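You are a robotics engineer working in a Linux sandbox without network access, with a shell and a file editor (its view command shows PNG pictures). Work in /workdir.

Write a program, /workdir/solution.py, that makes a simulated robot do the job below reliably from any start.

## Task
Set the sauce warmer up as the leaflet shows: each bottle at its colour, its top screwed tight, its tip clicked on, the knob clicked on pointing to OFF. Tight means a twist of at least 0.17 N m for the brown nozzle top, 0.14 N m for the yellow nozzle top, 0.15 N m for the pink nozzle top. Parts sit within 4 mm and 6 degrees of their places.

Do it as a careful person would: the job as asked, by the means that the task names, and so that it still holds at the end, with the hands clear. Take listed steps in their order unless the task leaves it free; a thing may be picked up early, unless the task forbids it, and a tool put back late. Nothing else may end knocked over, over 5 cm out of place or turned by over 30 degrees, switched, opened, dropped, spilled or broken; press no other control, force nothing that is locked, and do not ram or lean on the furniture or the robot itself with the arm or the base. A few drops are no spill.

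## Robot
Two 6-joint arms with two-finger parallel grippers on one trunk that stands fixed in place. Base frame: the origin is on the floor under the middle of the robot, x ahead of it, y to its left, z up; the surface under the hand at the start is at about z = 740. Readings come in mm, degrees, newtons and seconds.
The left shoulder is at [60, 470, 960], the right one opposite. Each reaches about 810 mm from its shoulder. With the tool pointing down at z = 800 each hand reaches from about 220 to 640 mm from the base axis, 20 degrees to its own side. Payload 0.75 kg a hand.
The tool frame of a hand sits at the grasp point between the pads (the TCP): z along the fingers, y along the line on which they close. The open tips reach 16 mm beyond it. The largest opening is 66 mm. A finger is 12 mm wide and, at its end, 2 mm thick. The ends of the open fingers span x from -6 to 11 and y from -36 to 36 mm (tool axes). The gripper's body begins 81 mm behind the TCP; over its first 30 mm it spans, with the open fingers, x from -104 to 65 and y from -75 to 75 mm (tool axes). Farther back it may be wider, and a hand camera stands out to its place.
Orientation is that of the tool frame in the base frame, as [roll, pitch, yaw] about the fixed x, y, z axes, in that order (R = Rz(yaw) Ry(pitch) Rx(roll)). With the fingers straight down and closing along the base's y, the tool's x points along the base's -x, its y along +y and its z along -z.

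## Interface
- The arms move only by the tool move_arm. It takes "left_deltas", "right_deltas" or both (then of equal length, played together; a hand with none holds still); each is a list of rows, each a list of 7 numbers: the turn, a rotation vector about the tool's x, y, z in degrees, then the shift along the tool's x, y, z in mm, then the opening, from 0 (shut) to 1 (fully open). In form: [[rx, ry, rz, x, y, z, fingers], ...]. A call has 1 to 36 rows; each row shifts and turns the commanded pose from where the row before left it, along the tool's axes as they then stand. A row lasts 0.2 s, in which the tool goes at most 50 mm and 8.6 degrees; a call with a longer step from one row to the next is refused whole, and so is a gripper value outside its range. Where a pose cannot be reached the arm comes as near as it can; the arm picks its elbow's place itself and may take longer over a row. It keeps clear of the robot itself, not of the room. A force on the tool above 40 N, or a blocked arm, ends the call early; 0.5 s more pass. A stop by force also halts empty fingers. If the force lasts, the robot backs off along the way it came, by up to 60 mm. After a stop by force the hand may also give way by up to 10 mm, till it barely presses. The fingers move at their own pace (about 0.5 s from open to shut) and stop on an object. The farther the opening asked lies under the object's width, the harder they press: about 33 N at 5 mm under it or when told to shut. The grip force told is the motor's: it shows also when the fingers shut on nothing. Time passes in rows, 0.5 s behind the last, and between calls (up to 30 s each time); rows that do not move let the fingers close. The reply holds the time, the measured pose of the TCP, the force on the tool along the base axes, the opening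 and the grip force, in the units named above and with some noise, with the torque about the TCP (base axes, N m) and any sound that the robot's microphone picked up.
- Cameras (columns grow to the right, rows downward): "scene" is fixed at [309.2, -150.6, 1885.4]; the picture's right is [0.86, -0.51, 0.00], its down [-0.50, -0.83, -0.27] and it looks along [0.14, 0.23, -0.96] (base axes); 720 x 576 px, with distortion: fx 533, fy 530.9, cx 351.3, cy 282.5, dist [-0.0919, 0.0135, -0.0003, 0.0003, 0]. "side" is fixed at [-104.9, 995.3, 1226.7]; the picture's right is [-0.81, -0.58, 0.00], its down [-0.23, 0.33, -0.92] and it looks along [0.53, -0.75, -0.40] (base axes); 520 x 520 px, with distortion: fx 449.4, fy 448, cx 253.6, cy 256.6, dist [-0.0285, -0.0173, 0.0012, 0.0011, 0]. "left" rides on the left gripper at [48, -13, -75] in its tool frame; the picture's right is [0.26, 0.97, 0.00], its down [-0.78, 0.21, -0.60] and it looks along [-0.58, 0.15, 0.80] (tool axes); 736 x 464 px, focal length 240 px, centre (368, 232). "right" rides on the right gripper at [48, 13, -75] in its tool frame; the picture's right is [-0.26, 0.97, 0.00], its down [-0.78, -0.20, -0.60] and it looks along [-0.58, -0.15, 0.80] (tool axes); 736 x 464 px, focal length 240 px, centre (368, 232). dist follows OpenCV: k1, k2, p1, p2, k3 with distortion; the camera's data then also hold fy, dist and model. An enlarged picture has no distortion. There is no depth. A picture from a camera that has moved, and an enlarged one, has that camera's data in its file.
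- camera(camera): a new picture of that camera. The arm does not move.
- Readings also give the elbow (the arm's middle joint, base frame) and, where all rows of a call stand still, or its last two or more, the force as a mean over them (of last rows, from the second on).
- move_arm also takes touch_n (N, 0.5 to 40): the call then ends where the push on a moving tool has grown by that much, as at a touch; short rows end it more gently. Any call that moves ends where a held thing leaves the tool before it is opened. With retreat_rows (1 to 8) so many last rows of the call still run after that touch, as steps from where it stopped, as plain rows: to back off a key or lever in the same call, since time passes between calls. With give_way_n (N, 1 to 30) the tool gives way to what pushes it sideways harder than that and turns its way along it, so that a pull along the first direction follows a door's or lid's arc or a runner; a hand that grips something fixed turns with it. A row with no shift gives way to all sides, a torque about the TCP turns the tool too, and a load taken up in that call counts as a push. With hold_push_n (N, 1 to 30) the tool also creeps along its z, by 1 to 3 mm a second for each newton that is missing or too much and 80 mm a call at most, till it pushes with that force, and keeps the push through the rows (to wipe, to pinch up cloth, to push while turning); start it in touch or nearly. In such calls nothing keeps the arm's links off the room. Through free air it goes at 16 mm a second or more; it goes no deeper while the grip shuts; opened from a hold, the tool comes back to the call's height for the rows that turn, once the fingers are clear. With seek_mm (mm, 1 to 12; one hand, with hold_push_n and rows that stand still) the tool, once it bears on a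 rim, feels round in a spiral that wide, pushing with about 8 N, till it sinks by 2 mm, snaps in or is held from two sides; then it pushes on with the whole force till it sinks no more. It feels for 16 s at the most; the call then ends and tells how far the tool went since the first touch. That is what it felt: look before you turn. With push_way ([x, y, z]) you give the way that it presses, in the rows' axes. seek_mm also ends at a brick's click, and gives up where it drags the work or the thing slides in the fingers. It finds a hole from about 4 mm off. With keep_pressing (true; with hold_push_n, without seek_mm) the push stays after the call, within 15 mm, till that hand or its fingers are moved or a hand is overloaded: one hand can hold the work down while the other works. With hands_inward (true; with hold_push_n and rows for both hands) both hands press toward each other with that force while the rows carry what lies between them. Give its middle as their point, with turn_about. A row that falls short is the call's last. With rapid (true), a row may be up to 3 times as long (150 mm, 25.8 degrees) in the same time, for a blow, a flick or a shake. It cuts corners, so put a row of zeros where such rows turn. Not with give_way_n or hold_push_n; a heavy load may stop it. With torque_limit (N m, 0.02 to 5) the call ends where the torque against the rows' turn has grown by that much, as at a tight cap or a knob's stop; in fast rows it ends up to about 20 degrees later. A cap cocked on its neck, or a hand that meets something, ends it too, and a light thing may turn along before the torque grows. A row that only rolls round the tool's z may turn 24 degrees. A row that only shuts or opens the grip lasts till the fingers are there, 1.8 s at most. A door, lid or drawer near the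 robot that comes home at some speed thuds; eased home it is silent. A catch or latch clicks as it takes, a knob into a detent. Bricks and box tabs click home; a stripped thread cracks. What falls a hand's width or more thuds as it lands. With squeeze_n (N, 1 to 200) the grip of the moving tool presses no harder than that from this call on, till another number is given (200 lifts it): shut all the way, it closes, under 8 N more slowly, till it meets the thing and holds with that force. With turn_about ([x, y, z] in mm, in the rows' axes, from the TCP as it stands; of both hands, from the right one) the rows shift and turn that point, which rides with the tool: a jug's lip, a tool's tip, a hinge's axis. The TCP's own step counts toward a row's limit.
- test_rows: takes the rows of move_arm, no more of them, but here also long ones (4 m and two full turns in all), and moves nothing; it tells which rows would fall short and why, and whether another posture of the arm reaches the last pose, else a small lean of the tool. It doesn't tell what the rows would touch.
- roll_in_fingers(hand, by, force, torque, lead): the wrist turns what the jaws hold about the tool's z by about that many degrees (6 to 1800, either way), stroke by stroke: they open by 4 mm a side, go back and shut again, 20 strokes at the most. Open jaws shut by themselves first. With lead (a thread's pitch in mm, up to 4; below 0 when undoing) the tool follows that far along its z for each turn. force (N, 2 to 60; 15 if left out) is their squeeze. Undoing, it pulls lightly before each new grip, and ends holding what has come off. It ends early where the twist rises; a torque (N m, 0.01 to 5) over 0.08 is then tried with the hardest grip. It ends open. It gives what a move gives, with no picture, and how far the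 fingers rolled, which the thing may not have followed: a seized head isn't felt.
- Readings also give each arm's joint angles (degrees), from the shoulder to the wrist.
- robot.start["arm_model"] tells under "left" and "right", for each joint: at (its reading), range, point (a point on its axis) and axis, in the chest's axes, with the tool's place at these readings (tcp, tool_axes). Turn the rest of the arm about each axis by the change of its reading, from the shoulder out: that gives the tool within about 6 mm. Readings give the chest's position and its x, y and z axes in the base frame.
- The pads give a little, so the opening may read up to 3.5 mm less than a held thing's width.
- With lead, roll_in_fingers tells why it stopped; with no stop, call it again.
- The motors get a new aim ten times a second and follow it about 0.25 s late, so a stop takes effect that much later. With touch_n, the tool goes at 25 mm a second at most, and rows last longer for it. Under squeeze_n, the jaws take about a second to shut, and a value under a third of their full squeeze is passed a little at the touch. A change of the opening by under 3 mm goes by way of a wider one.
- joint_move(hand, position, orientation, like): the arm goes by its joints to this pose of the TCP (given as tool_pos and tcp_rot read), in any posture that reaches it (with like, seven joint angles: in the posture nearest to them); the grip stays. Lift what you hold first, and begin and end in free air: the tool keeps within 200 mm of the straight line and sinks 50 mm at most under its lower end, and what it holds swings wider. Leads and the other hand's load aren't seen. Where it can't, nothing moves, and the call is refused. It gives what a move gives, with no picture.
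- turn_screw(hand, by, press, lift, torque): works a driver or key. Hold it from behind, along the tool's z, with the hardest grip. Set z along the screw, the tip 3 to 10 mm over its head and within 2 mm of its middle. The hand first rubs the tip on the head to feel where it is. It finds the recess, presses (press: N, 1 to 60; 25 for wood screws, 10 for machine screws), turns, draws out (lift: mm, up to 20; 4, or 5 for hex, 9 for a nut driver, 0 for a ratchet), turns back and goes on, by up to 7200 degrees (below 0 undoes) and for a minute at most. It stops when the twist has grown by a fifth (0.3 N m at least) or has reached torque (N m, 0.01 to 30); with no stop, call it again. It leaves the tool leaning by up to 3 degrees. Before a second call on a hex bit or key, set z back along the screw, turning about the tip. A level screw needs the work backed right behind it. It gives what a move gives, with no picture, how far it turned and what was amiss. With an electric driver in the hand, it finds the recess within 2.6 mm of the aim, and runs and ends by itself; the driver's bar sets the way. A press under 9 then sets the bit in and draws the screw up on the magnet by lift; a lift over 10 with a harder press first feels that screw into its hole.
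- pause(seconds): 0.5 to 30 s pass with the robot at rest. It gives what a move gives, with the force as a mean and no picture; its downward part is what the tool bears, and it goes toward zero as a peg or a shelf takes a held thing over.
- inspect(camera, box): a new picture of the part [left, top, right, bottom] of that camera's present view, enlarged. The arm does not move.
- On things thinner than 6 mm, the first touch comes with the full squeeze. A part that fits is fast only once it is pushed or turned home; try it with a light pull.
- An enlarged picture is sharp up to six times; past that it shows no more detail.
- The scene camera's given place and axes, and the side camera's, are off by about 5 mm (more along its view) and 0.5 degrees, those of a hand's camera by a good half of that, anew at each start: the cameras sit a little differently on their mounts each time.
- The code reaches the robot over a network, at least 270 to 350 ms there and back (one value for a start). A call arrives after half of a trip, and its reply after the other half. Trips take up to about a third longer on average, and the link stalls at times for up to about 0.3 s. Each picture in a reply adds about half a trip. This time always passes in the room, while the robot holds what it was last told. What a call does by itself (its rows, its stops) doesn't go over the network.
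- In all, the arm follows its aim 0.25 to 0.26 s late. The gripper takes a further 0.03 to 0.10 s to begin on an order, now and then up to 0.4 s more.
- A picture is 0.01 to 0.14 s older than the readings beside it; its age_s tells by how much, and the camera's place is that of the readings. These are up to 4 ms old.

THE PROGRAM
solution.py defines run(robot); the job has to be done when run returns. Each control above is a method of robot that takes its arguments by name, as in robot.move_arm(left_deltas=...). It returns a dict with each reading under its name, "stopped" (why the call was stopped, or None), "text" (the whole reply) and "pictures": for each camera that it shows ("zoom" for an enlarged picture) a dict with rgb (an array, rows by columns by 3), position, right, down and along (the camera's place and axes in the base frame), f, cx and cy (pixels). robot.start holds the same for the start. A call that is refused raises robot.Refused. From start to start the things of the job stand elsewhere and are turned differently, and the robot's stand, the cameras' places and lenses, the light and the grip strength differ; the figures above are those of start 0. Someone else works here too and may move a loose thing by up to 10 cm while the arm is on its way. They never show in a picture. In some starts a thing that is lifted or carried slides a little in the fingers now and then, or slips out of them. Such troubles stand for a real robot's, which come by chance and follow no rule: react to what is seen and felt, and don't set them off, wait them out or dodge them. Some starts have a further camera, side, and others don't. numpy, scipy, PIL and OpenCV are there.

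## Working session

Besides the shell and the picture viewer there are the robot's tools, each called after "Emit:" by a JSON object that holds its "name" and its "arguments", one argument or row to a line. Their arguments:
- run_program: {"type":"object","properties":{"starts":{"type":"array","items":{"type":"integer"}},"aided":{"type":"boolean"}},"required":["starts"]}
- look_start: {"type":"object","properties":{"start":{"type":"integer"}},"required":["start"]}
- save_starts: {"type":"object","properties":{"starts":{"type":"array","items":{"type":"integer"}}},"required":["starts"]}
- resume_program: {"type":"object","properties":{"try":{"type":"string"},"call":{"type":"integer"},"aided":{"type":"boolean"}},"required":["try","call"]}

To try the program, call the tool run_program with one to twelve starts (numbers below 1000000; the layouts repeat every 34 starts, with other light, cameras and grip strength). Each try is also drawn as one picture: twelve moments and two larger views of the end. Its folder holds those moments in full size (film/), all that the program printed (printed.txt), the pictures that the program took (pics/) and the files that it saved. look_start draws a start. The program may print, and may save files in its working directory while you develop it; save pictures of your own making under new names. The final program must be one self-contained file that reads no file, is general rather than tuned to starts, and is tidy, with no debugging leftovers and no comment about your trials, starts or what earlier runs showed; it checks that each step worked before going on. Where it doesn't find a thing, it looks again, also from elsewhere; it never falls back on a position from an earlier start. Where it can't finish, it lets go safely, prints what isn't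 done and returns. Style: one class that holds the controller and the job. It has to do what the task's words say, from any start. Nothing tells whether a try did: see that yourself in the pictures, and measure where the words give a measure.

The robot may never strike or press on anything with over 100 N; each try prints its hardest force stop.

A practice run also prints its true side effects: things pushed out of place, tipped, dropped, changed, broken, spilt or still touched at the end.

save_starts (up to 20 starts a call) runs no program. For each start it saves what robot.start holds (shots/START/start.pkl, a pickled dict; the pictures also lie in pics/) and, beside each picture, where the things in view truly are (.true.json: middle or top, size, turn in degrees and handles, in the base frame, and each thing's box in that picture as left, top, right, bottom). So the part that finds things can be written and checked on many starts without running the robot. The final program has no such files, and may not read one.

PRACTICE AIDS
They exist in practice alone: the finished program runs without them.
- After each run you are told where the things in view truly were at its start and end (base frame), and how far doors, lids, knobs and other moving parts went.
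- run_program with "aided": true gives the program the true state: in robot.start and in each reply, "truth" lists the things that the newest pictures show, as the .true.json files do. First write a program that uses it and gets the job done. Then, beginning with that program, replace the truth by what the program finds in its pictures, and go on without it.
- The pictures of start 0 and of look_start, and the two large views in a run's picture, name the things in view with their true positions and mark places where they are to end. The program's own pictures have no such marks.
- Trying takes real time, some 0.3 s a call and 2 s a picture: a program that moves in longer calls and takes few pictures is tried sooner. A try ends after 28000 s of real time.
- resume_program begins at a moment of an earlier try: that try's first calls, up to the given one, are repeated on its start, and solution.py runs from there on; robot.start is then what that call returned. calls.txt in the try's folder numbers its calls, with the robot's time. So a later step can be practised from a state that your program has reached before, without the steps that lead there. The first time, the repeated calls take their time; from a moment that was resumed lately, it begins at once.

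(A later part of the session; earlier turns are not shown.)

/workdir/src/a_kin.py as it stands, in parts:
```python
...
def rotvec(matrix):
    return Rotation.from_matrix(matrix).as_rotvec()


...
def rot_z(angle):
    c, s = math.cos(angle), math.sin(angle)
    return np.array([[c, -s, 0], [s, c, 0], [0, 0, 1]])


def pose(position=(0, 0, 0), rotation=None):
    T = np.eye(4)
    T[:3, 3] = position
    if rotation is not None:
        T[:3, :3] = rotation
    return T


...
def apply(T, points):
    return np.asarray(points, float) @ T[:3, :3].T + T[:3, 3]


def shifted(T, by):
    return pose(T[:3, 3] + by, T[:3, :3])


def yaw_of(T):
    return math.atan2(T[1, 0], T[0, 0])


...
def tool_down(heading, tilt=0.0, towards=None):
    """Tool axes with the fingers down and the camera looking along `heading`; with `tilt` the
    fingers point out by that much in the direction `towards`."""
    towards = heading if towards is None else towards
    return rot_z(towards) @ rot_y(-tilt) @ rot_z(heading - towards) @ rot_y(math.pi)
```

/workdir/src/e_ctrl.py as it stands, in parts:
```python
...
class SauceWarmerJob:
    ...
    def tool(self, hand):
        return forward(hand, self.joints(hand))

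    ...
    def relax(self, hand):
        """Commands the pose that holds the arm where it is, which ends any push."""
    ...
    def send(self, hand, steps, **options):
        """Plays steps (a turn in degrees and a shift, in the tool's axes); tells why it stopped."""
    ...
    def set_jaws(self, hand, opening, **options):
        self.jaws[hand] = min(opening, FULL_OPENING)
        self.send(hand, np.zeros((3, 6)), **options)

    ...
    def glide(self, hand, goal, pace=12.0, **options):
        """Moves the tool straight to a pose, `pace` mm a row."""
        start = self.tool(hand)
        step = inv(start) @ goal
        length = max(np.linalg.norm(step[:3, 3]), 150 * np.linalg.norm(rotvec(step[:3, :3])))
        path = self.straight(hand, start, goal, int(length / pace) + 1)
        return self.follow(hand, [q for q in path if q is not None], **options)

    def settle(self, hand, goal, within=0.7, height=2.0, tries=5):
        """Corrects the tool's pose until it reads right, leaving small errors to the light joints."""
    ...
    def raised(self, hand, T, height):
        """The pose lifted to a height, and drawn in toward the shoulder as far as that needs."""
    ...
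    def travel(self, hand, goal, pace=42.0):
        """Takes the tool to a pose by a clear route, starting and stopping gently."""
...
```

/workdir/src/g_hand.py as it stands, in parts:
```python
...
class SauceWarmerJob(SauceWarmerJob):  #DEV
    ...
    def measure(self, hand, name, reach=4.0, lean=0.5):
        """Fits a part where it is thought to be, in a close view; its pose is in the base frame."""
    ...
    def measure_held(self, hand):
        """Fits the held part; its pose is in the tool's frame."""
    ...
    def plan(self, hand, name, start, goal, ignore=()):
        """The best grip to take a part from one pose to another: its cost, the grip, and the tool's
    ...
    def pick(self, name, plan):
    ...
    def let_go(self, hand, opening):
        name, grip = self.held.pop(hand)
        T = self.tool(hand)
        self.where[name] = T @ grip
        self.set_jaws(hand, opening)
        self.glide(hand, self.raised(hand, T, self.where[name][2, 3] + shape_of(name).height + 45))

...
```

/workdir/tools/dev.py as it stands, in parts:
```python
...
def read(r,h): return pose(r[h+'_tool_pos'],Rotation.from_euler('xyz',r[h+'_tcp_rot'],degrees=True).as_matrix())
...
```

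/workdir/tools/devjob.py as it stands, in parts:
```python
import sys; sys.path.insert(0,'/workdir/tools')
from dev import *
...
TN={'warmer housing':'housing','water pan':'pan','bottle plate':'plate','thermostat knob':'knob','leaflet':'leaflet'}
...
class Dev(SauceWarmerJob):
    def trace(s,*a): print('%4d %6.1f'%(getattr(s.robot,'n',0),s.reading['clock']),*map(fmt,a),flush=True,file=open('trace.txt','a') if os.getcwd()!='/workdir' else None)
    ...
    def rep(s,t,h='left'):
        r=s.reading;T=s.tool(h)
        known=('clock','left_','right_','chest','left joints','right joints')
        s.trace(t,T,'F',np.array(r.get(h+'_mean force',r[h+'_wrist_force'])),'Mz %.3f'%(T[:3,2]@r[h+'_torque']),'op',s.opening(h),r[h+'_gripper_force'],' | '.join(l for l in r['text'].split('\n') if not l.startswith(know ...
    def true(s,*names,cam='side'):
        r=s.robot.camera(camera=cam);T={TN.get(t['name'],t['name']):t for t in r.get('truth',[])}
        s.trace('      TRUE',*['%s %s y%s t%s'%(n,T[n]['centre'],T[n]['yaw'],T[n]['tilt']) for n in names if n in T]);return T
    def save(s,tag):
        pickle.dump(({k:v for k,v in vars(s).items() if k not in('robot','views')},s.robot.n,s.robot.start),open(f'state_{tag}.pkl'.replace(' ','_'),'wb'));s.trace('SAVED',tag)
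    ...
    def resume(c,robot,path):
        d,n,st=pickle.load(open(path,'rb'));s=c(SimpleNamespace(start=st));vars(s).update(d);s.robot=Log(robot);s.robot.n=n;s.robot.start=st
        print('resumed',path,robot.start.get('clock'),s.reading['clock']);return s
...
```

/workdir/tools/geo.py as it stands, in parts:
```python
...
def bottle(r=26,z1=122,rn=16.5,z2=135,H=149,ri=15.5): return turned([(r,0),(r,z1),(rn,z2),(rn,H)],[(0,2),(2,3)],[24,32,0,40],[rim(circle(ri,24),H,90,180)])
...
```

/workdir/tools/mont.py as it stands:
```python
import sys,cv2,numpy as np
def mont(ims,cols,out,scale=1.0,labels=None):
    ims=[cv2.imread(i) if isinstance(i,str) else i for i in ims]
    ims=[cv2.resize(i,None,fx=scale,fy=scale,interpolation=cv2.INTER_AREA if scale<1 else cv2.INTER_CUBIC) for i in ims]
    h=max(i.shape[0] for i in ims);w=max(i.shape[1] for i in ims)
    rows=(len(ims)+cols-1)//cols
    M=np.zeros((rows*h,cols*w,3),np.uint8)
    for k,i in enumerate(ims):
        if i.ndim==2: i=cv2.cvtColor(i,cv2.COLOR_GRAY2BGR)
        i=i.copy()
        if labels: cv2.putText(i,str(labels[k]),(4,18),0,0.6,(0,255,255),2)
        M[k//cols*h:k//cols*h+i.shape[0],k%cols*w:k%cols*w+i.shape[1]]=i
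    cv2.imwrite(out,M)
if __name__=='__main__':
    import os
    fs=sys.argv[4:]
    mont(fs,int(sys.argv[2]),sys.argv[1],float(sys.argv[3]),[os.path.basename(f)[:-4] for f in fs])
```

```bash
cd /workdir && cat > solution.py <<'E'
import sys; sys.path.insert(0,'/workdir/tools')
from devjob import *
def run(robot):
    j=Dev.resume(robot,'/workdir/runs/014_start0/state_s2.pkl')
    h='left';N=('brown top','brown bottle')
    g=inv(j.tool(h))@pose([490,282,764]);j.held[h]=('brown bottle',g);j.where.pop('brown bottle')
    j.glide(h,shifted(j.tool(h),115*UP),8)
    B=pose([330,60,850],rot_z(-30*DEG));j.travel(h,B@inv(g));j.settle(h,B@inv(g),2,4)
    c=np.array(j.true(*N)['brown bottle']['centre'])
    a=math.atan2(*(c-SHOULDER['right'])[1::-1]);R=tool_down(a,80*DEG);T=pose(c-[0,0,15]-R@[0,0,8],R)
    PARK['left']=j.tool(h)
    j.jaws['right']=66
    j.travel('right',T@pose([0,0,-80]));j.glide('right',T@pose([0,0,-45]));j.settle('right',T@pose([0,0,-45]),2,4);j.glide('right',T,6);j.settle('right',T,1.5,4);j.set_jaws('right',0);j.rep('r','right')
    j.true(*N);j.save('both')
    def step(d):
        j.send(h,[[0,0,d/2,0,0,0]]*2)
        m=[j.tool(h)[:3,2]@j.reading['left_torque']];lag=[rotvec((inv(read(j.reading,h))@j.aim[h])[:3,:3])[2]/DEG]
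        for k in range(2):
            j.send(h,[[0]*6]);m.append(j.tool(h)[:3,2]@j.reading['left_torque']);lag.append(rotvec((inv(read(j.reading,h))@j.aim[h])[:3,:3])[2]/DEG)
        T={TN[t['name']]:t for t in j.robot.camera(camera='side')['truth']}
        j.trace('step',d,'rel',(T[N[1]]['yaw']-T[N[0]]['yaw']+217+180)%360-180+720,'M',np.array(m),'lag',np.array(lag),'top',T[N[0]]['yaw'],'hand',yaw_of(j.tool(h))/DEG)
    for d in [4]*14+[-4]*8: step(d)
E
```

```text
(no output)
```

Emit:
{"name": "resume_program", "arguments": {
  "try": "014_start0",
  "call": 234,
  "aided": true
}}

```text
start 0: the program crashed; ended at 553 s after 66 calls; force stops 0; side effects: sw choc top is still touched; picture: runs/015_start0/film.png
truly, at the start (base frame, mm): warmer housing middle [480.0, 181.0, 788.0], turned -91.0 degrees; water pan middle [602.0, 556.0, 782.0], turned -104.0 degrees; bottle plate middle [396.0, 563.0, 757.0], turned -94.0 degrees; brown squeeze bottle middle [605.0, -130.0, 814.0], turned 21.0 degrees; yellow squeeze bottle middle [568.0, -42.0, 814.0], turned 8.0 degrees; pink squeeze bottle middle [497.0, -132.0, 814.0], turned -178.0 degrees; brown nozzle top middle [483.0, -60.0, 761.0], turned -94.0 degrees; brown tip cap middle [259.0, -49.0, 749.0], turned 19.0 degrees; yellow nozzle top middle [367.0, -36.0, 761.0], turned 70.0 degrees; yellow tip cap middle [407.0, -311.0, 749.0], turned -104.0 degrees; pink nozzle top middle [505.0, -207.0, 761.0], turned -98.0 degrees; pink tip cap middle [347.0, 275.0, 749.0], turned 74.0 degrees; thermostat knob middle [337.0, 138.0, 753.0], turned 79.0 degrees; leaflet middle [721.0, 179.0, 873.0], turned -90.0 degrees
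truly, at the end (base frame, mm): warmer housing middle [480.0, 181.0, 788.0], turned -91.0 degrees; water pan middle [487.0, 212.0, 802.0], turned 89.0 degrees; bottle plate middle [487.0, 213.0, 851.0], turned -90.0 degrees; brown squeeze bottle middle [348.0, 78.0, 929.0], turned 143.0 degrees; yellow squeeze bottle middle [488.0, 212.0, 838.0], turned 96.0 degrees; pink squeeze bottle middle [487.0, 141.0, 838.0], turned -73.0 degrees; brown nozzle top middle [336.0, 75.0, 1011.0], turned -3.0 degrees; yellow nozzle top middle [367.0, -36.0, 761.0], turned 70.0 degrees; yellow tip cap middle [407.0, -311.0, 749.0], turned -104.0 degrees; pink nozzle top middle [505.0, -207.0, 761.0], turned -98.0 degrees; pink tip cap middle [347.0, 275.0, 749.0], turned 74.0 degrees; thermostat knob middle [337.0, 138.0, 753.0], turned 79.0 degrees; leaflet middle [721.0, 179.0, 873.0], turned -90.0 degrees
resumed /workdir/runs/014_start0/state_s2.pkl 470.2 470.2
Traceback (most recent call last):
  File "solution.py", line 22, in run
    for d in [4]*14+[-4]*8: step(d)
                            ~~~~^^^
  File "solution.py", line 19, in step
    j.send(h,[[0]*6]);m.append(j.tool(h)[:3,2]@j.reading['left_torque']);lag.append(rotvec((inv(read(j.reading,h))@j.aim[h])[:3,:3])[2]/DEG)
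                                                                                            ~~~~~~~~~~~~~~~~~~~~~~^~~~~~~~~
ValueError: matmul: Input operand 1 does not have enough dimensions (has 0, gufunc core with signature (n?,k),(k,m?)->(n?,m?) requires 1)
```

```bash
cd /workdir; grep -v settle runs/015_start0/trace.txt | sed 's/brown //g; s/\.0,/,/g' | cut -c1-330
```

```text
 238  480.5       TRUE top [328, 62, 1006.0] y29.0 t0 bottle [328, 62, 923.0] y145.0 t0
 265  516.9 r <323.5 43.4 920.6 y-121.0 t79.9> F [-5.9 -8.9 3.7] Mz 0.074 op 47.30 32.80 
 266  516.9       TRUE top [329, 64, 1011.0] y29.0 t2 bottle [332, 65, 928.0] y149.0 t2
 266  516.9 SAVED both
 270  520.8 step 4 rel 700.00 M [-0.18 -0.19 -0.15] lag [0.76 0.76 0.75] top 26.00 hand -149.32
 274  525.0 step 4 rel 704.00 M [-0.19 -0.21 -0.18] lag [0.86 0.86 0.86] top 22.00 hand -153.27
 278  529.0 step 4 rel 709.00 M [-0.27 -0.28 -0.23] lag [1.06 1.06 0.96] top 18.00 hand -157.05
 282  533.1 step 4 rel 712.00 M [-0.30 -0.31 -0.28] lag [1.7 1.6 1.5] top 15.00 hand -160.71
 286  537.3 step 4 rel 716.00 M [-0.35 -0.36 -0.38] lag [1.6 1.5 1.4] top 11.00 hand -164.68
 290  541.2 step 4 rel 720.00 M [-0.41 -0.36 -0.36] lag [2.0 1.9 1.9] top 7.00 hand -168.25
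 294  545.4 step 4 rel 722.00 M [-0.49 -0.47 -0.45] lag [2.1 2.1 2.1] top 4.00 hand -172.06
 298  549.5 step 4 rel 723.00 M [-0.60 -0.66 -0.57] lag [2.7 2.6 2.6] top 1.00 hand -175.48
```

```bash
cd /workdir
cat > solution.py <<'E'
import sys; sys.path.insert(0,'/workdir/tools')
from devjob import *
def run(robot):
    j=Dev.resume(robot,'/workdir/runs/014_start0/state_end.pkl')
    h='left';j.held={};j.where['brown top']=j.where['brown bottle']@pose([0,0,139.2]);j.fitted.append('brown top')
    for name,parent,at in (('brown tip','brown top',[0,0,41.5]),('knob','housing',[119.1,6,95.5])):
        goal=j.where[parent]@pose(at)
        p=j.plan(h,name,j.where[name],goal,(parent,));j.trace('plan',p.cost,p.take)
        j.pick(name,p);j.p=p
        j.travel(h,j.raised(h,p.goal@inv(j.held[h][1]),(p.goal@p.take)[2,3]+50),25)
        f=j.measure(h,parent,4,1 if 'top' in parent else .4)
        j.held[h]=(name,j.measure_held(h).pose);j.true(name,parent,cam=h)
        T=j.T=pose(apply(f.pose,at),p.goal[:3,:3])@inv(j.held[h][1]);j.trace('mouth',T,apply(f.pose,at))
        j.glide(h,shifted(T,7*UP),6);j.settle(h,shifted(T,5*UP),0.6,3);j.true(name,parent,cam=h);j.save(name)
        j.glide(h,shifted(T,-16*UP),2,touch_n=15);j.rep('down');j.true(name,parent,cam=h)
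        for F in (8,14,20):
            j.send(h,np.zeros((6,6)),hold_push_n=F,push_way=[float(v) for v in -j.tool(h)[2,:3]]);j.rep('push');j.true(name,parent,cam=h)
        j.relax(h);j.measure_held(h)
        T=j.tool(h);j.glide(h,shifted(T,6*UP),2);j.rep('pull');j.true(name,parent,cam=h);j.relax(h)
        j.let_go(h,p.grip.opening);j.true(name,parent,cam=h);j.set_jaws(h,66);j.measure(h,name)
    j.save('end')
E
```

```text
(no output)
```

Emit:
{"name": "resume_program", "arguments": {
  "try": "014_start0",
  "call": 257,
  "aided": true
}}

```text
start 0: the program ran to its end; ended at 636 s after 72 calls; force stops 0; side effects: none; picture: runs/016_start0/film.png
truly, at the start (base frame, mm): warmer housing middle [480.0, 181.0, 788.0], turned -91.0 degrees; water pan middle [602.0, 556.0, 782.0], turned -104.0 degrees; bottle plate middle [396.0, 563.0, 757.0], turned -94.0 degrees; brown squeeze bottle middle [605.0, -130.0, 814.0], turned 21.0 degrees; yellow squeeze bottle middle [568.0, -42.0, 814.0], turned 8.0 degrees; pink squeeze bottle middle [497.0, -132.0, 814.0], turned -178.0 degrees; brown nozzle top middle [483.0, -60.0, 761.0], turned -94.0 degrees; brown tip cap middle [259.0, -49.0, 749.0], turned 19.0 degrees; yellow nozzle top middle [367.0, -36.0, 761.0], turned 70.0 degrees; yellow tip cap middle [407.0, -311.0, 749.0], turned -104.0 degrees; pink nozzle top middle [505.0, -207.0, 761.0], turned -98.0 degrees; pink tip cap middle [347.0, 275.0, 749.0], turned 74.0 degrees; thermostat knob middle [337.0, 138.0, 753.0], turned 79.0 degrees; leaflet middle [721.0, 179.0, 873.0], turned -90.0 degrees
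truly, at the end (base frame, mm): warmer housing middle [481.0, 181.0, 788.0], turned -91.0 degrees; water pan middle [487.0, 212.0, 802.0], turned 89.0 degrees; bottle plate middle [488.0, 211.0, 851.0], turned -91.0 degrees; brown squeeze bottle middle [488.0, 282.0, 838.0], turned -124.0 degrees; yellow squeeze bottle middle [488.0, 212.0, 838.0], turned 96.0 degrees; pink squeeze bottle middle [487.0, 141.0, 838.0], turned -73.0 degrees; brown nozzle top middle [488.0, 282.0, 921.0], turned 90.0 degrees; brown tip cap middle [488.0, 282.0, 942.0], turned 20.0 degrees; yellow nozzle top middle [367.0, -36.0, 761.0], turned 70.0 degrees; yellow tip cap middle [407.0, -311.0, 749.0], turned -104.0 degrees; pink nozzle top middle [505.0, -207.0, 761.0], turned -98.0 degrees; pink tip cap middle [347.0, 275.0, 749.0], turned 74.0 degrees; thermostat knob middle [484.0, 62.0, 841.0], turned -91.0 degrees; leaflet middle [721.0, 179.0, 873.0], turned -90.0 degrees
resumed /workdir/runs/014_start0/state_end.pkl 519.0 519.0
```

```bash
cd /workdir; cat runs/016_start0/trace.txt | sed 's/brown //g; s/\.0,/,/g' | cut -c1-250;  python3 tools/mont.py view/m.png 4 0.5 runs/016_start0/fits/*.jpg
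```

```text
 257  519.0 plan 1.34 <2.6 -1.5 21.7 y150.0 t0.0>
 259  524.5 measure tip 0.73 1.00 <259.7 -50.1 741.2 y-0.0 t0.3> [0.05 0.58 1.18]
 260  526.7 settle [0.5 -1.6 1.6] [-0.22 -0.02 0.08]
 261  528.3 settle [0.6 -1.7 3.4] [-0.23 -0.03 0.09]
 262  529.8 settle [0.3 -0.7 5.9] [0.20 0.05 -0.17]
 263  531.3 settle [-0.8 0.8 -2.7] [0.10 -0.00 -0.13]
 264  533.6 settle [-0.5 1.1 -1.7] [0.06 -0.03 -0.10]
 265  535.1 settle [-1.7 0.6 -1.5] [-0.05 0.23 0.19]
 266  536.6 settle [-0.3 1.2 -1.6] [0.06 -0.01 0.14]
 267  538.1 settle [0.63 -0.93 0.17] [-0.22 -0.12 0.15]
 268  539.6 settle [0.73 -0.72 -0.12] [-0.16 -0.10 -0.14]
 269  541.1 settle [-0.07 0.58 0.27] [0.32 0.18 -0.10]
 270  542.8 shut 12.50 33.20 [0.07 -0.78 -0.17]
 272  544.8 held tip 0.74 0.71 [0.20 -0.68 -0.22] [0.36 0.77 -0.01]
 274  551.6 measure top 0.67 1.00 <490.2 282.2 899.7 y-90.9 t0.5> [2.6 -1.1 -1.0]
 275  551.6 held tip 0.77 0.71 [-0.12 -0.07 0.24] [0.26 0.19 -0.01]
 276  551.6       TRUE tip [487, 282, 1003.0] y18.0 t1 top [489, 283, 921.0] y88.0 t0
 276  551.6 mouth <493.0 280.2 962.8 y149.2 t1.4> [490.4 281.9 941.2]
 277  556.3 settle [0.5 -0.2 -3.3] [0.02 0.31 0.17]
 278  557.8 settle [-0.1 -0.1 -1.7] [0.03 0.32 -0.15]
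 279  557.8       TRUE tip [489, 283, 958.0] y19.0 t1 top [489, 283, 921.0] y88.0 t0
 279  557.8 SAVED tip
 280  562.4 down <494.8 279.3 952.7 y149.4 t2.6> F [9.0 -3.7 15.9] Mz 0.003 op 12.50 33.10 heard: snap | stopped in row 14 (left hand): the force on the tool changed by as much as was asked; the commanded pose now lies on the row's line, as far along
 281  562.4       TRUE tip [490, 282, 942.0] y19.0 t2 top [491, 282, 921.0] y88.0 t1
 282  565.0 push <495.5 278.3 952.4 y149.4 t3.4> F [7.7 -3.8 11.9] Mz -0.005 op 12.50 32.90 
 283  565.0       TRUE tip [491, 281, 942.0] y19.0 t1 top [491, 281, 921.0] y88.0 t1
 284  567.7 push <496.1 277.9 952.6 y149.3 t4.3> F [6.7 -3.7 16.9] Mz -0.049 op 12.50 32.80 
 285  567.7       TRUE tip [492, 280, 942.0] y19.0 t1 top [492, 280, 921.0] y89.0 t1
 286  570.4 push <497.1 277.3 952.5 y149.4 t5.1> F [3.4 -2.5 22.1] Mz -0.013 op 12.50 32.80 
 287  570.4       TRUE tip [493, 279, 942.0] y20.0 t2 top [492, 280, 921.0] y89.0 t2
 289  572.1 held tip 0.68 0.71 [1.34 -0.05 -0.95] [0.2 6.1 0.0]
 290  574.7 pull <496.4 277.1 956.7 y149.4 t5.2> F [-0.8 0.6 -8.1] Mz 0.033 op 12.50 33.10 
 291  574.7       TRUE tip [493, 279, 946.0] y20.0 t2 top [492, 280, 925.0] y90.0 t2
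 295  580.0       TRUE tip [488, 282, 942.0] y20.0 t0 top [488, 282, 921.0] y90.0 t0
 297  582.3 measure tip 0.14 1.00 <498.0 277.9 936.2 y-0.7 t4.0> [2.4 0.3 0.4]
 297  582.3 plan 5.19 <0.0 1.2 31.7 y-90.0 t8.0>
 299  590.0 measure knob 0.73 1.00 <338.2 137.3 741.0 y79.2 t0.5> [0.19 0.16 0.95]
 300  592.3 settle [0.3 -0.3 1.5] [0.04 0.04 -0.03]
 301  594.4 settle [-0.18 -0.36 -0.32] [0.08 0.07 -0.11]
 302  596.1 shut 8.80 33.40 [0.18 0.66 0.01]
 304  598.2 held knob 0.70 0.78 [-0.35 -0.89 -0.22] [-0.14 1.24 -0.71]
 306  606.6 measure housing 0.83 0.44 <480.5 179.8 740.0 y-90.8 t0.2> [0.42 -0.23 -0.31]
 307  606.6 held knob 0.70 0.78 [0.27 0.01 -0.86] [-0.43 -0.39 -0.13]
 308  606.6       TRUE knob [484, 60, 902.0] y-91.0 t2 housing [481, 181, 788.0] y-91.0 t0
 308  606.6 mouth <485.6 61.4 866.7 y178.3 t8.8> [484.9 61.0 836.0]
 309  611.4 settle [0.54 1.21 -1.03] [0.20 -0.03 0.01]
 310  612.8 settle [0.3 0.3 1.9] [-0.00 -0.24 -0.07]
 311  612.8       TRUE knob [484, 62, 851.0] y-91.0 t1 housing [481, 181, 788.0] y-91.0 t0
 311  612.8 SAVED knob
 312  615.5 down <485.0 61.4 868.3 y178.4 t8.3> F [-15.3 15.6 -3.5] Mz -0.042 op 8.80 33.10 stopped in row 6 (left hand): the force on the tool changed by as much as was asked; the commanded pose now lies on the row's line, as far along as the tool g
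 313  615.5       TRUE knob [484, 62, 849.0] y-91.0 t1 housing [481, 181, 788.0] y-91.0 t0
 314  618.1 push <485.0 60.7 859.3 y178.1 t8.5> F [2.4 -3.4 5.2] Mz 0.041 op 8.80 33.20 heard: snap
 315  618.1       TRUE knob [484, 62, 840.0] y-91.0 t1 housing [481, 181, 788.0] y-91.0 t0
 316  620.7 push <485.1 60.7 859.0 y178.1 t8.8> F [5.5 -6.7 16.9] Mz 0.011 op 8.80 33.00 
 317  620.7       TRUE knob [484, 62, 840.0] y-91.0 t1 housing [481, 181, 788.0] y-91.0 t0
 318  623.4 push <485.5 60.6 858.9 y178.0 t9.1> F [1.3 -2.8 21.7] Mz 0.031 op 8.80 32.50 
 319  623.4       TRUE knob [484, 62, 840.0] y-91.0 t0 housing [481, 181, 788.0] y-91.0 t0
 321  625.1 held knob 0.70 0.78 [0.50 0.22 0.28] [-0.39 1.30 -0.13]
 322  627.6 pull <485.3 60.9 864.3 y178.2 t9.2> F [3.3 -3.8 -5.8] Mz 0.013 op 8.80 32.90 heard: pop
 323  627.6       TRUE knob [484, 61, 845.0] y-91.0 t0 housing [481, 181, 788.0] y-91.0 t0
 327  632.9       TRUE knob [484, 62, 841.0] y-91.0 t0 housing [481, 181, 788.0] y-91.0 t0
 329  635.1 measure knob 0.67 1.00 <484.3 60.5 831.7 y-91.1 t0.3> [-0.5 0.4 -3.1]
 329  635.1 SAVED end
```

View /workdir/view/m.png

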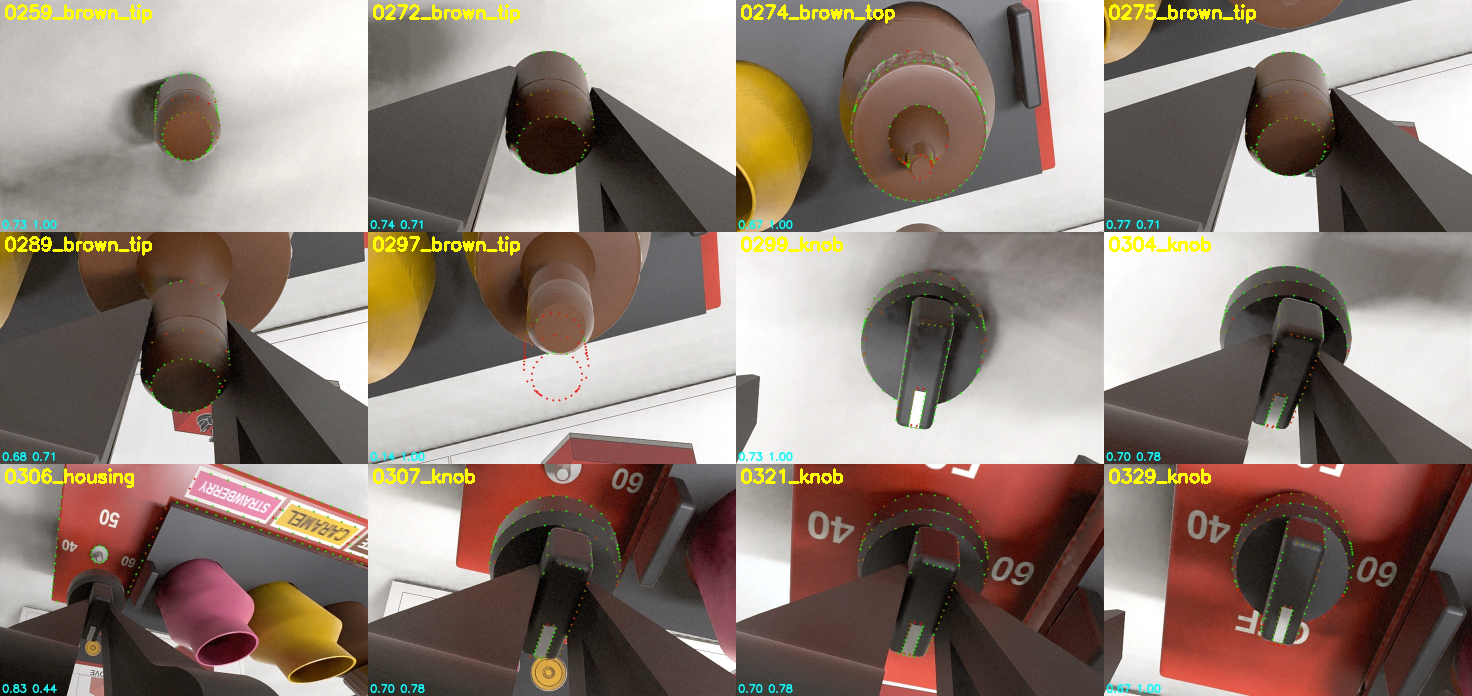

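```bash
cd /workdir
sed -n 1,200p tools/geo.py | head -90; python3 - <<'E'
import sys; sys.path.insert(0,'/workdir/tools')
from mont import *
fs=['runs/008_start0/fits/0149_pink_bottle.jpg','runs/008_start0/fits/0120_yellow_bottle.jpg','runs/008_start0/fits/0118_brown_bottle.jpg','runs/016_start0/fits/0274_brown_top.jpg']
mont([cv2.imread(f)[:,150:586] for f in fs],4,'view/m.png',1.0)
E
```

```text
import sys; sys.path.insert(0,'/workdir/tools')
from dev import *
from d_see import *
from mont import mont
np.set_printoptions(precision=2,suppress=True,linewidth=200)
MOUNT={'left':pose([48,-12.7,-75],rot(np.radians([-31.146,-23.976,72.432]))),'right':pose([48,12.7,-75],rot(np.radians([-25.673,-33.356,100.788])))}
def housing(L=312,W=133,H=84,wl=226,ww=96,wx=-32,wy=5.5,lx=-35,lp=72,ly=-54,ll=69,lw=16,foot=14,sx=118,sy=5.5,sr=7,sz=2):
    E=[rim(rectangle(L,W,(36,18)),H),rim(rectangle(wl,ww,(28,14),wx,wy),H,90,180),posts(L,W,foot,H,7),rim(rectangle(L,W,(16,8)),foot,0,0)]
    E+=[rim(rectangle(ll,lw,(5,2),lx+k*lp,ly),H,90,90) for k in(-1,0,1)]+[rim(circle(sr,12,sx,sy),H+sz)]
    S=[grid((-L/2,L/2),(-W/2,wy-ww/2),(0,H)),grid((-L/2,L/2),(wy+ww/2,W/2),(0,H)),grid((-L/2,wx-wl/2),(-W/2,W/2),(0,H)),grid((wx+wl/2,L/2),(-W/2,W/2),(0,H))]
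    return shape(E,S)
def fingers(op,x0=-2.5,x1=8.5,z=16,b0=-12,b1=30,t0=2,t1=18,bo=30):
    E=[];S=[]
    for s in(-1,1):
        y=s*op/2;n=[0,-s,0]
        E+=[line([x0,y,z],[x1,y,z],8,n,[0,0,1]),line([x0,y,z],[x0+(b0-x0)*.6,y,z-.6*76],14,n,[-1,0,0]),line([x1,y+s*t0,z],[x1+(bo-x1)*.6,y+s*(t0+(t1-t0)*.6),z-.6*76],14,[1,0,0],[0,s,0]),line([x1,y,z],[x1+(b1-x1)*.6,y,z-.6*76],10,n,[1,0,0])]
        S+=[np.vstack([grid((x0,x1),(y,y+s*t0),(z,)),grid((b0,b1),(y,y+s*t1),(z-76,))])]
    return shape(E,S)
def draw(view,fits,scale=1):
    im=cv2.resize(np.clip(view.image[...,::-1],0,255).astype(np.uint8),None,fx=scale,fy=scale,interpolation=cv2.INTER_CUBIC)
    for f in fits:
        if not hasattr(f,'seen'): continue
        for p,w in zip(project(view,apply(f.pose,f.seen.points)),f.weights):
            cv2.circle(im,tuple((((p+.5)*scale-.5)*16).astype(int)),20,(0,255,0) if w>.4 else (255,100,0),-1,cv2.LINE_AA,4)
    return im
def tpose(t): return pose([*t['centre'][:2],740],rot_z(t['yaw']*DEG))
def handviews(L):
    V=[];W={h:white_of(L[0][2]['pictures'][h]) for h in HANDS}
    for n,k,r in L:
        if n in('camera','inspect') and k['camera'] in HANDS:
            h=k['camera'];v=make_view(list(r['pictures'].values())[0],W[h]);v.hand=h;v.zoom=n=='inspect';v.tool=v.told@inv(MOUNT[h]);v.q=inverse(h,v.tool);V.append(v)
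    return V
def boot(v,body,Tw):
    bl=[(fingers(66),inv(MOUNT[v.hand]),4)]
    T0=inv(v.told)@Tw;seen=visible_edges(v,body,T0,bl)
    if len(seen.points)<30: return None
    s=reduced(v,.5);F=edge_field(s.image,1.5);g=grid(*[np.arange(-7,7.1,1)*DEG]*3)
    P=np.array([inv(v.tool@pose([0,0,0],rot(a))@MOUNT[v.hand])@Tw for a in g])
    sc=edge_match(s,F,P,seen.points,seen.tangents)[0].mean(1)
    return max([fit_edges(v,body,P[i],np.r_[[.1]*3,[20]*3],8,bl) for i in np.argsort(-sc)[:12:3]],key=lambda f:f.support)
def pan(L=224,W=94,H=84,bl=224,bw=94,fz=2,il=221,iw=91):
    E=[rim(rectangle(L,W,(30,12),corner=10),H,90,0),rim(rectangle(bl,bw,(16,6),corner=10),0,0,-90),rim(rectangle(il,iw,(16,6),corner=10),fz,180,90)]
    S=[grid((-L/2,L/2),(s*W/2,s*(W/2-1.5)),(0,H)) for s in(-1,1)]+[grid((s*L/2,s*(L/2-1.5)),(-W/2,W/2),(0,H)) for s in(-1,1)]+[grid((-L/2,L/2),(-W/2,W/2),(0,1.5))]
    return shape(E,S)
def plate(L=232,W=98,H=13,t=4,p=72,r=27,tx=113.5,tt=4,tw=32,th=33):
    E=[rim(rectangle(L,W,(24,10)),H),rim(rectangle(L,W,(12,6)),H-t,0,-90)]+[rim(circle(r,24,k*p),H,90,180) for k in(-1,0,1)]
    S=[grid((-L/2,L/2),(-W/2,W/2),(H-t,H))]
    for s in(-1,1):
        E+=[rim(rectangle(tt,tw,(1,6),s*tx,corner=1),th),posts(tt,tw,H,th,3,s*tx)];S+=[grid((s*tx-tt/2,s*tx+tt/2),(-tw/2,tw/2),(H,th))]
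    return shape(E,S)
def bottle(r=26,z1=122,rn=16.5,z2=135,H=149,ri=15.5): return turned([(r,0),(r,z1),(rn,z2),(rn,H)],[(0,2),(2,3)],[24,32,0,40],[rim(circle(ri,24),H,90,180)])
def top(r=20,z1=16,rc=8.5,rc2=4,z2=32,rs=3.25,H=42): return turned([(r,0),(r,z1),(rc,z1),(rc2,z2),(rs,z2),(rs,H)],[(0,1),(2,3),(4,5)],[32,48,16,0,0,12])
def cap(r=7,z1=15.5,rt=5,H=19): return turned([(r,0),(r,z1),(rt,H)],[(0,2)],[24,16,24])
def knob(r=17,z1=10,r2=15,z2=14,bl=30,bw=10,H=26): return turned([(r,0),(r,z1),(r2,z2)],[(0,2)],[32,32,24],[rim(rectangle(bw,bl,(3,8)),H),posts(bw,bl,z2,H,3)],[grid((-bw/2,bw/2),(-bl/2,bl/2),(z2,H))])
def leaflet(): return shape([line([0,0,0],[1,0,0],2,UP,UP)],[np.vstack([grid((-210,210),(-96,60),(0,)),grid((-210,210),(96,),(265,))])])
import inspect
B=dict(housing=housing,pan=pan,plate=plate,bottle=bottle,top=top,cap=cap,knob=knob)
def defaults(f): return {k:float(p.default) for k,p in inspect.signature(f).parameters.items() if p.default is not inspect._empty}
def dimsfit(build,D,items,widths,fixed=(),bl=lambda v:()):
    """items: view,T,prior,spread"""
    keys=[k for k in D if k not in fixed];N=len(keys)
    for wd in widths:
        body=build(**D);pert=[build(**{**D,k:D[k]+.001}) for k in keys];A=np.eye(N)*.3;b=np.zeros(N);keep=[]
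        for it in items:
            u,T=it.view,it.T;s=visible_edges(u,body,T,bl(u))
            if len(s.points)<12: it.sup=0;continue
            pl,st=edge_peaks(u,s,2.5*wd+2,1);lk=st*np.exp(-.5*(pl/wd)**2);j=lk.argmax(1);rows=np.arange(len(j))
            off=lambda X:np.sum((project(u,X)-s.pixels)*s.normals,1);n0=len(outline_from(body,inv(T)[:3,3])[0])
            Qs=[outline_from(p,inv(T)[:3,3])[0] for p in pert]
            J=np.stack([off(apply(T,Q[s.index]))*1e3 if len(Q)==n0 else rows*0. for Q in Qs]+[off(apply(nudged(T,e,np.zeros(3)),s.points))*1e4 for e in np.eye(6)*1e-4],1)
            w=lk[rows,j];H=J.T@(J*w[:,None]);g=J.T@(w*pl[rows,j]);bk=inv(T)@it.prior
            H[N:,N:]+=np.diag(it.spread**-2.);g[N:]+=np.r_[rotvec(bk[:3,:3]),bk[:3,3]]/it.spread**2
            Hc=np.linalg.inv(H[N:,N:]);A+=H[:N,:N]-H[:N,N:]@Hc@H[N:,:N];b+=g[:N]-H[:N,N:]@Hc@g[N:];keep.append((it,Hc,H[N:,:N],g[N:]));it.sup=w.mean();it.seen=s;it.weights=w
        x=np.linalg.solve(A,b)
        for k,a in zip(keys,x): D[k]+=a
        for it,Hc,Hn,g in keep: it.T=it.pose=nudged(it.T,Hc@(g-Hn@x),np.zeros(3))
    print({k:round(float(v),2) for k,v in D.items()},'sup %.2f min %.2f'%(np.mean([i.sup for i in items]),min(i.sup for i in items)))
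    return D
def fingers(op=66,x0=-2.3,x1=8.0,z=17,y0=1,b0=-8,c0=1,b1=22,c1=1,t0=2.5,xo=8,t1=16,bo=22):
    E=[];S=[]
    for s in(-1,1):
        y=s*op/2;n=[0,-s,0]
        E+=[line([x0,y+s*y0,z],[x1,y+s*y0,z],10,n,[0,0,1]),line([x0,y+s*y0,z],[b0,y+s*c0,-35],16,n,[-1,0,0]),line([xo,y+s*t0,z],[bo,y+s*t1,-35],16,[1,0,0],[0,s,0]),line([x1,y+s*y0,z],[b1,y+s*c1,-35],8,n,[1,0,0])]
        S+=[np.vstack([grid((x0+1,x1-1),(y+s*(y0+.2),y+s*(y0+.5)),(z-1,)),grid((-7,25),(y+s*4,y+s*16),(-60,))])]
    return shape(E,S)
```

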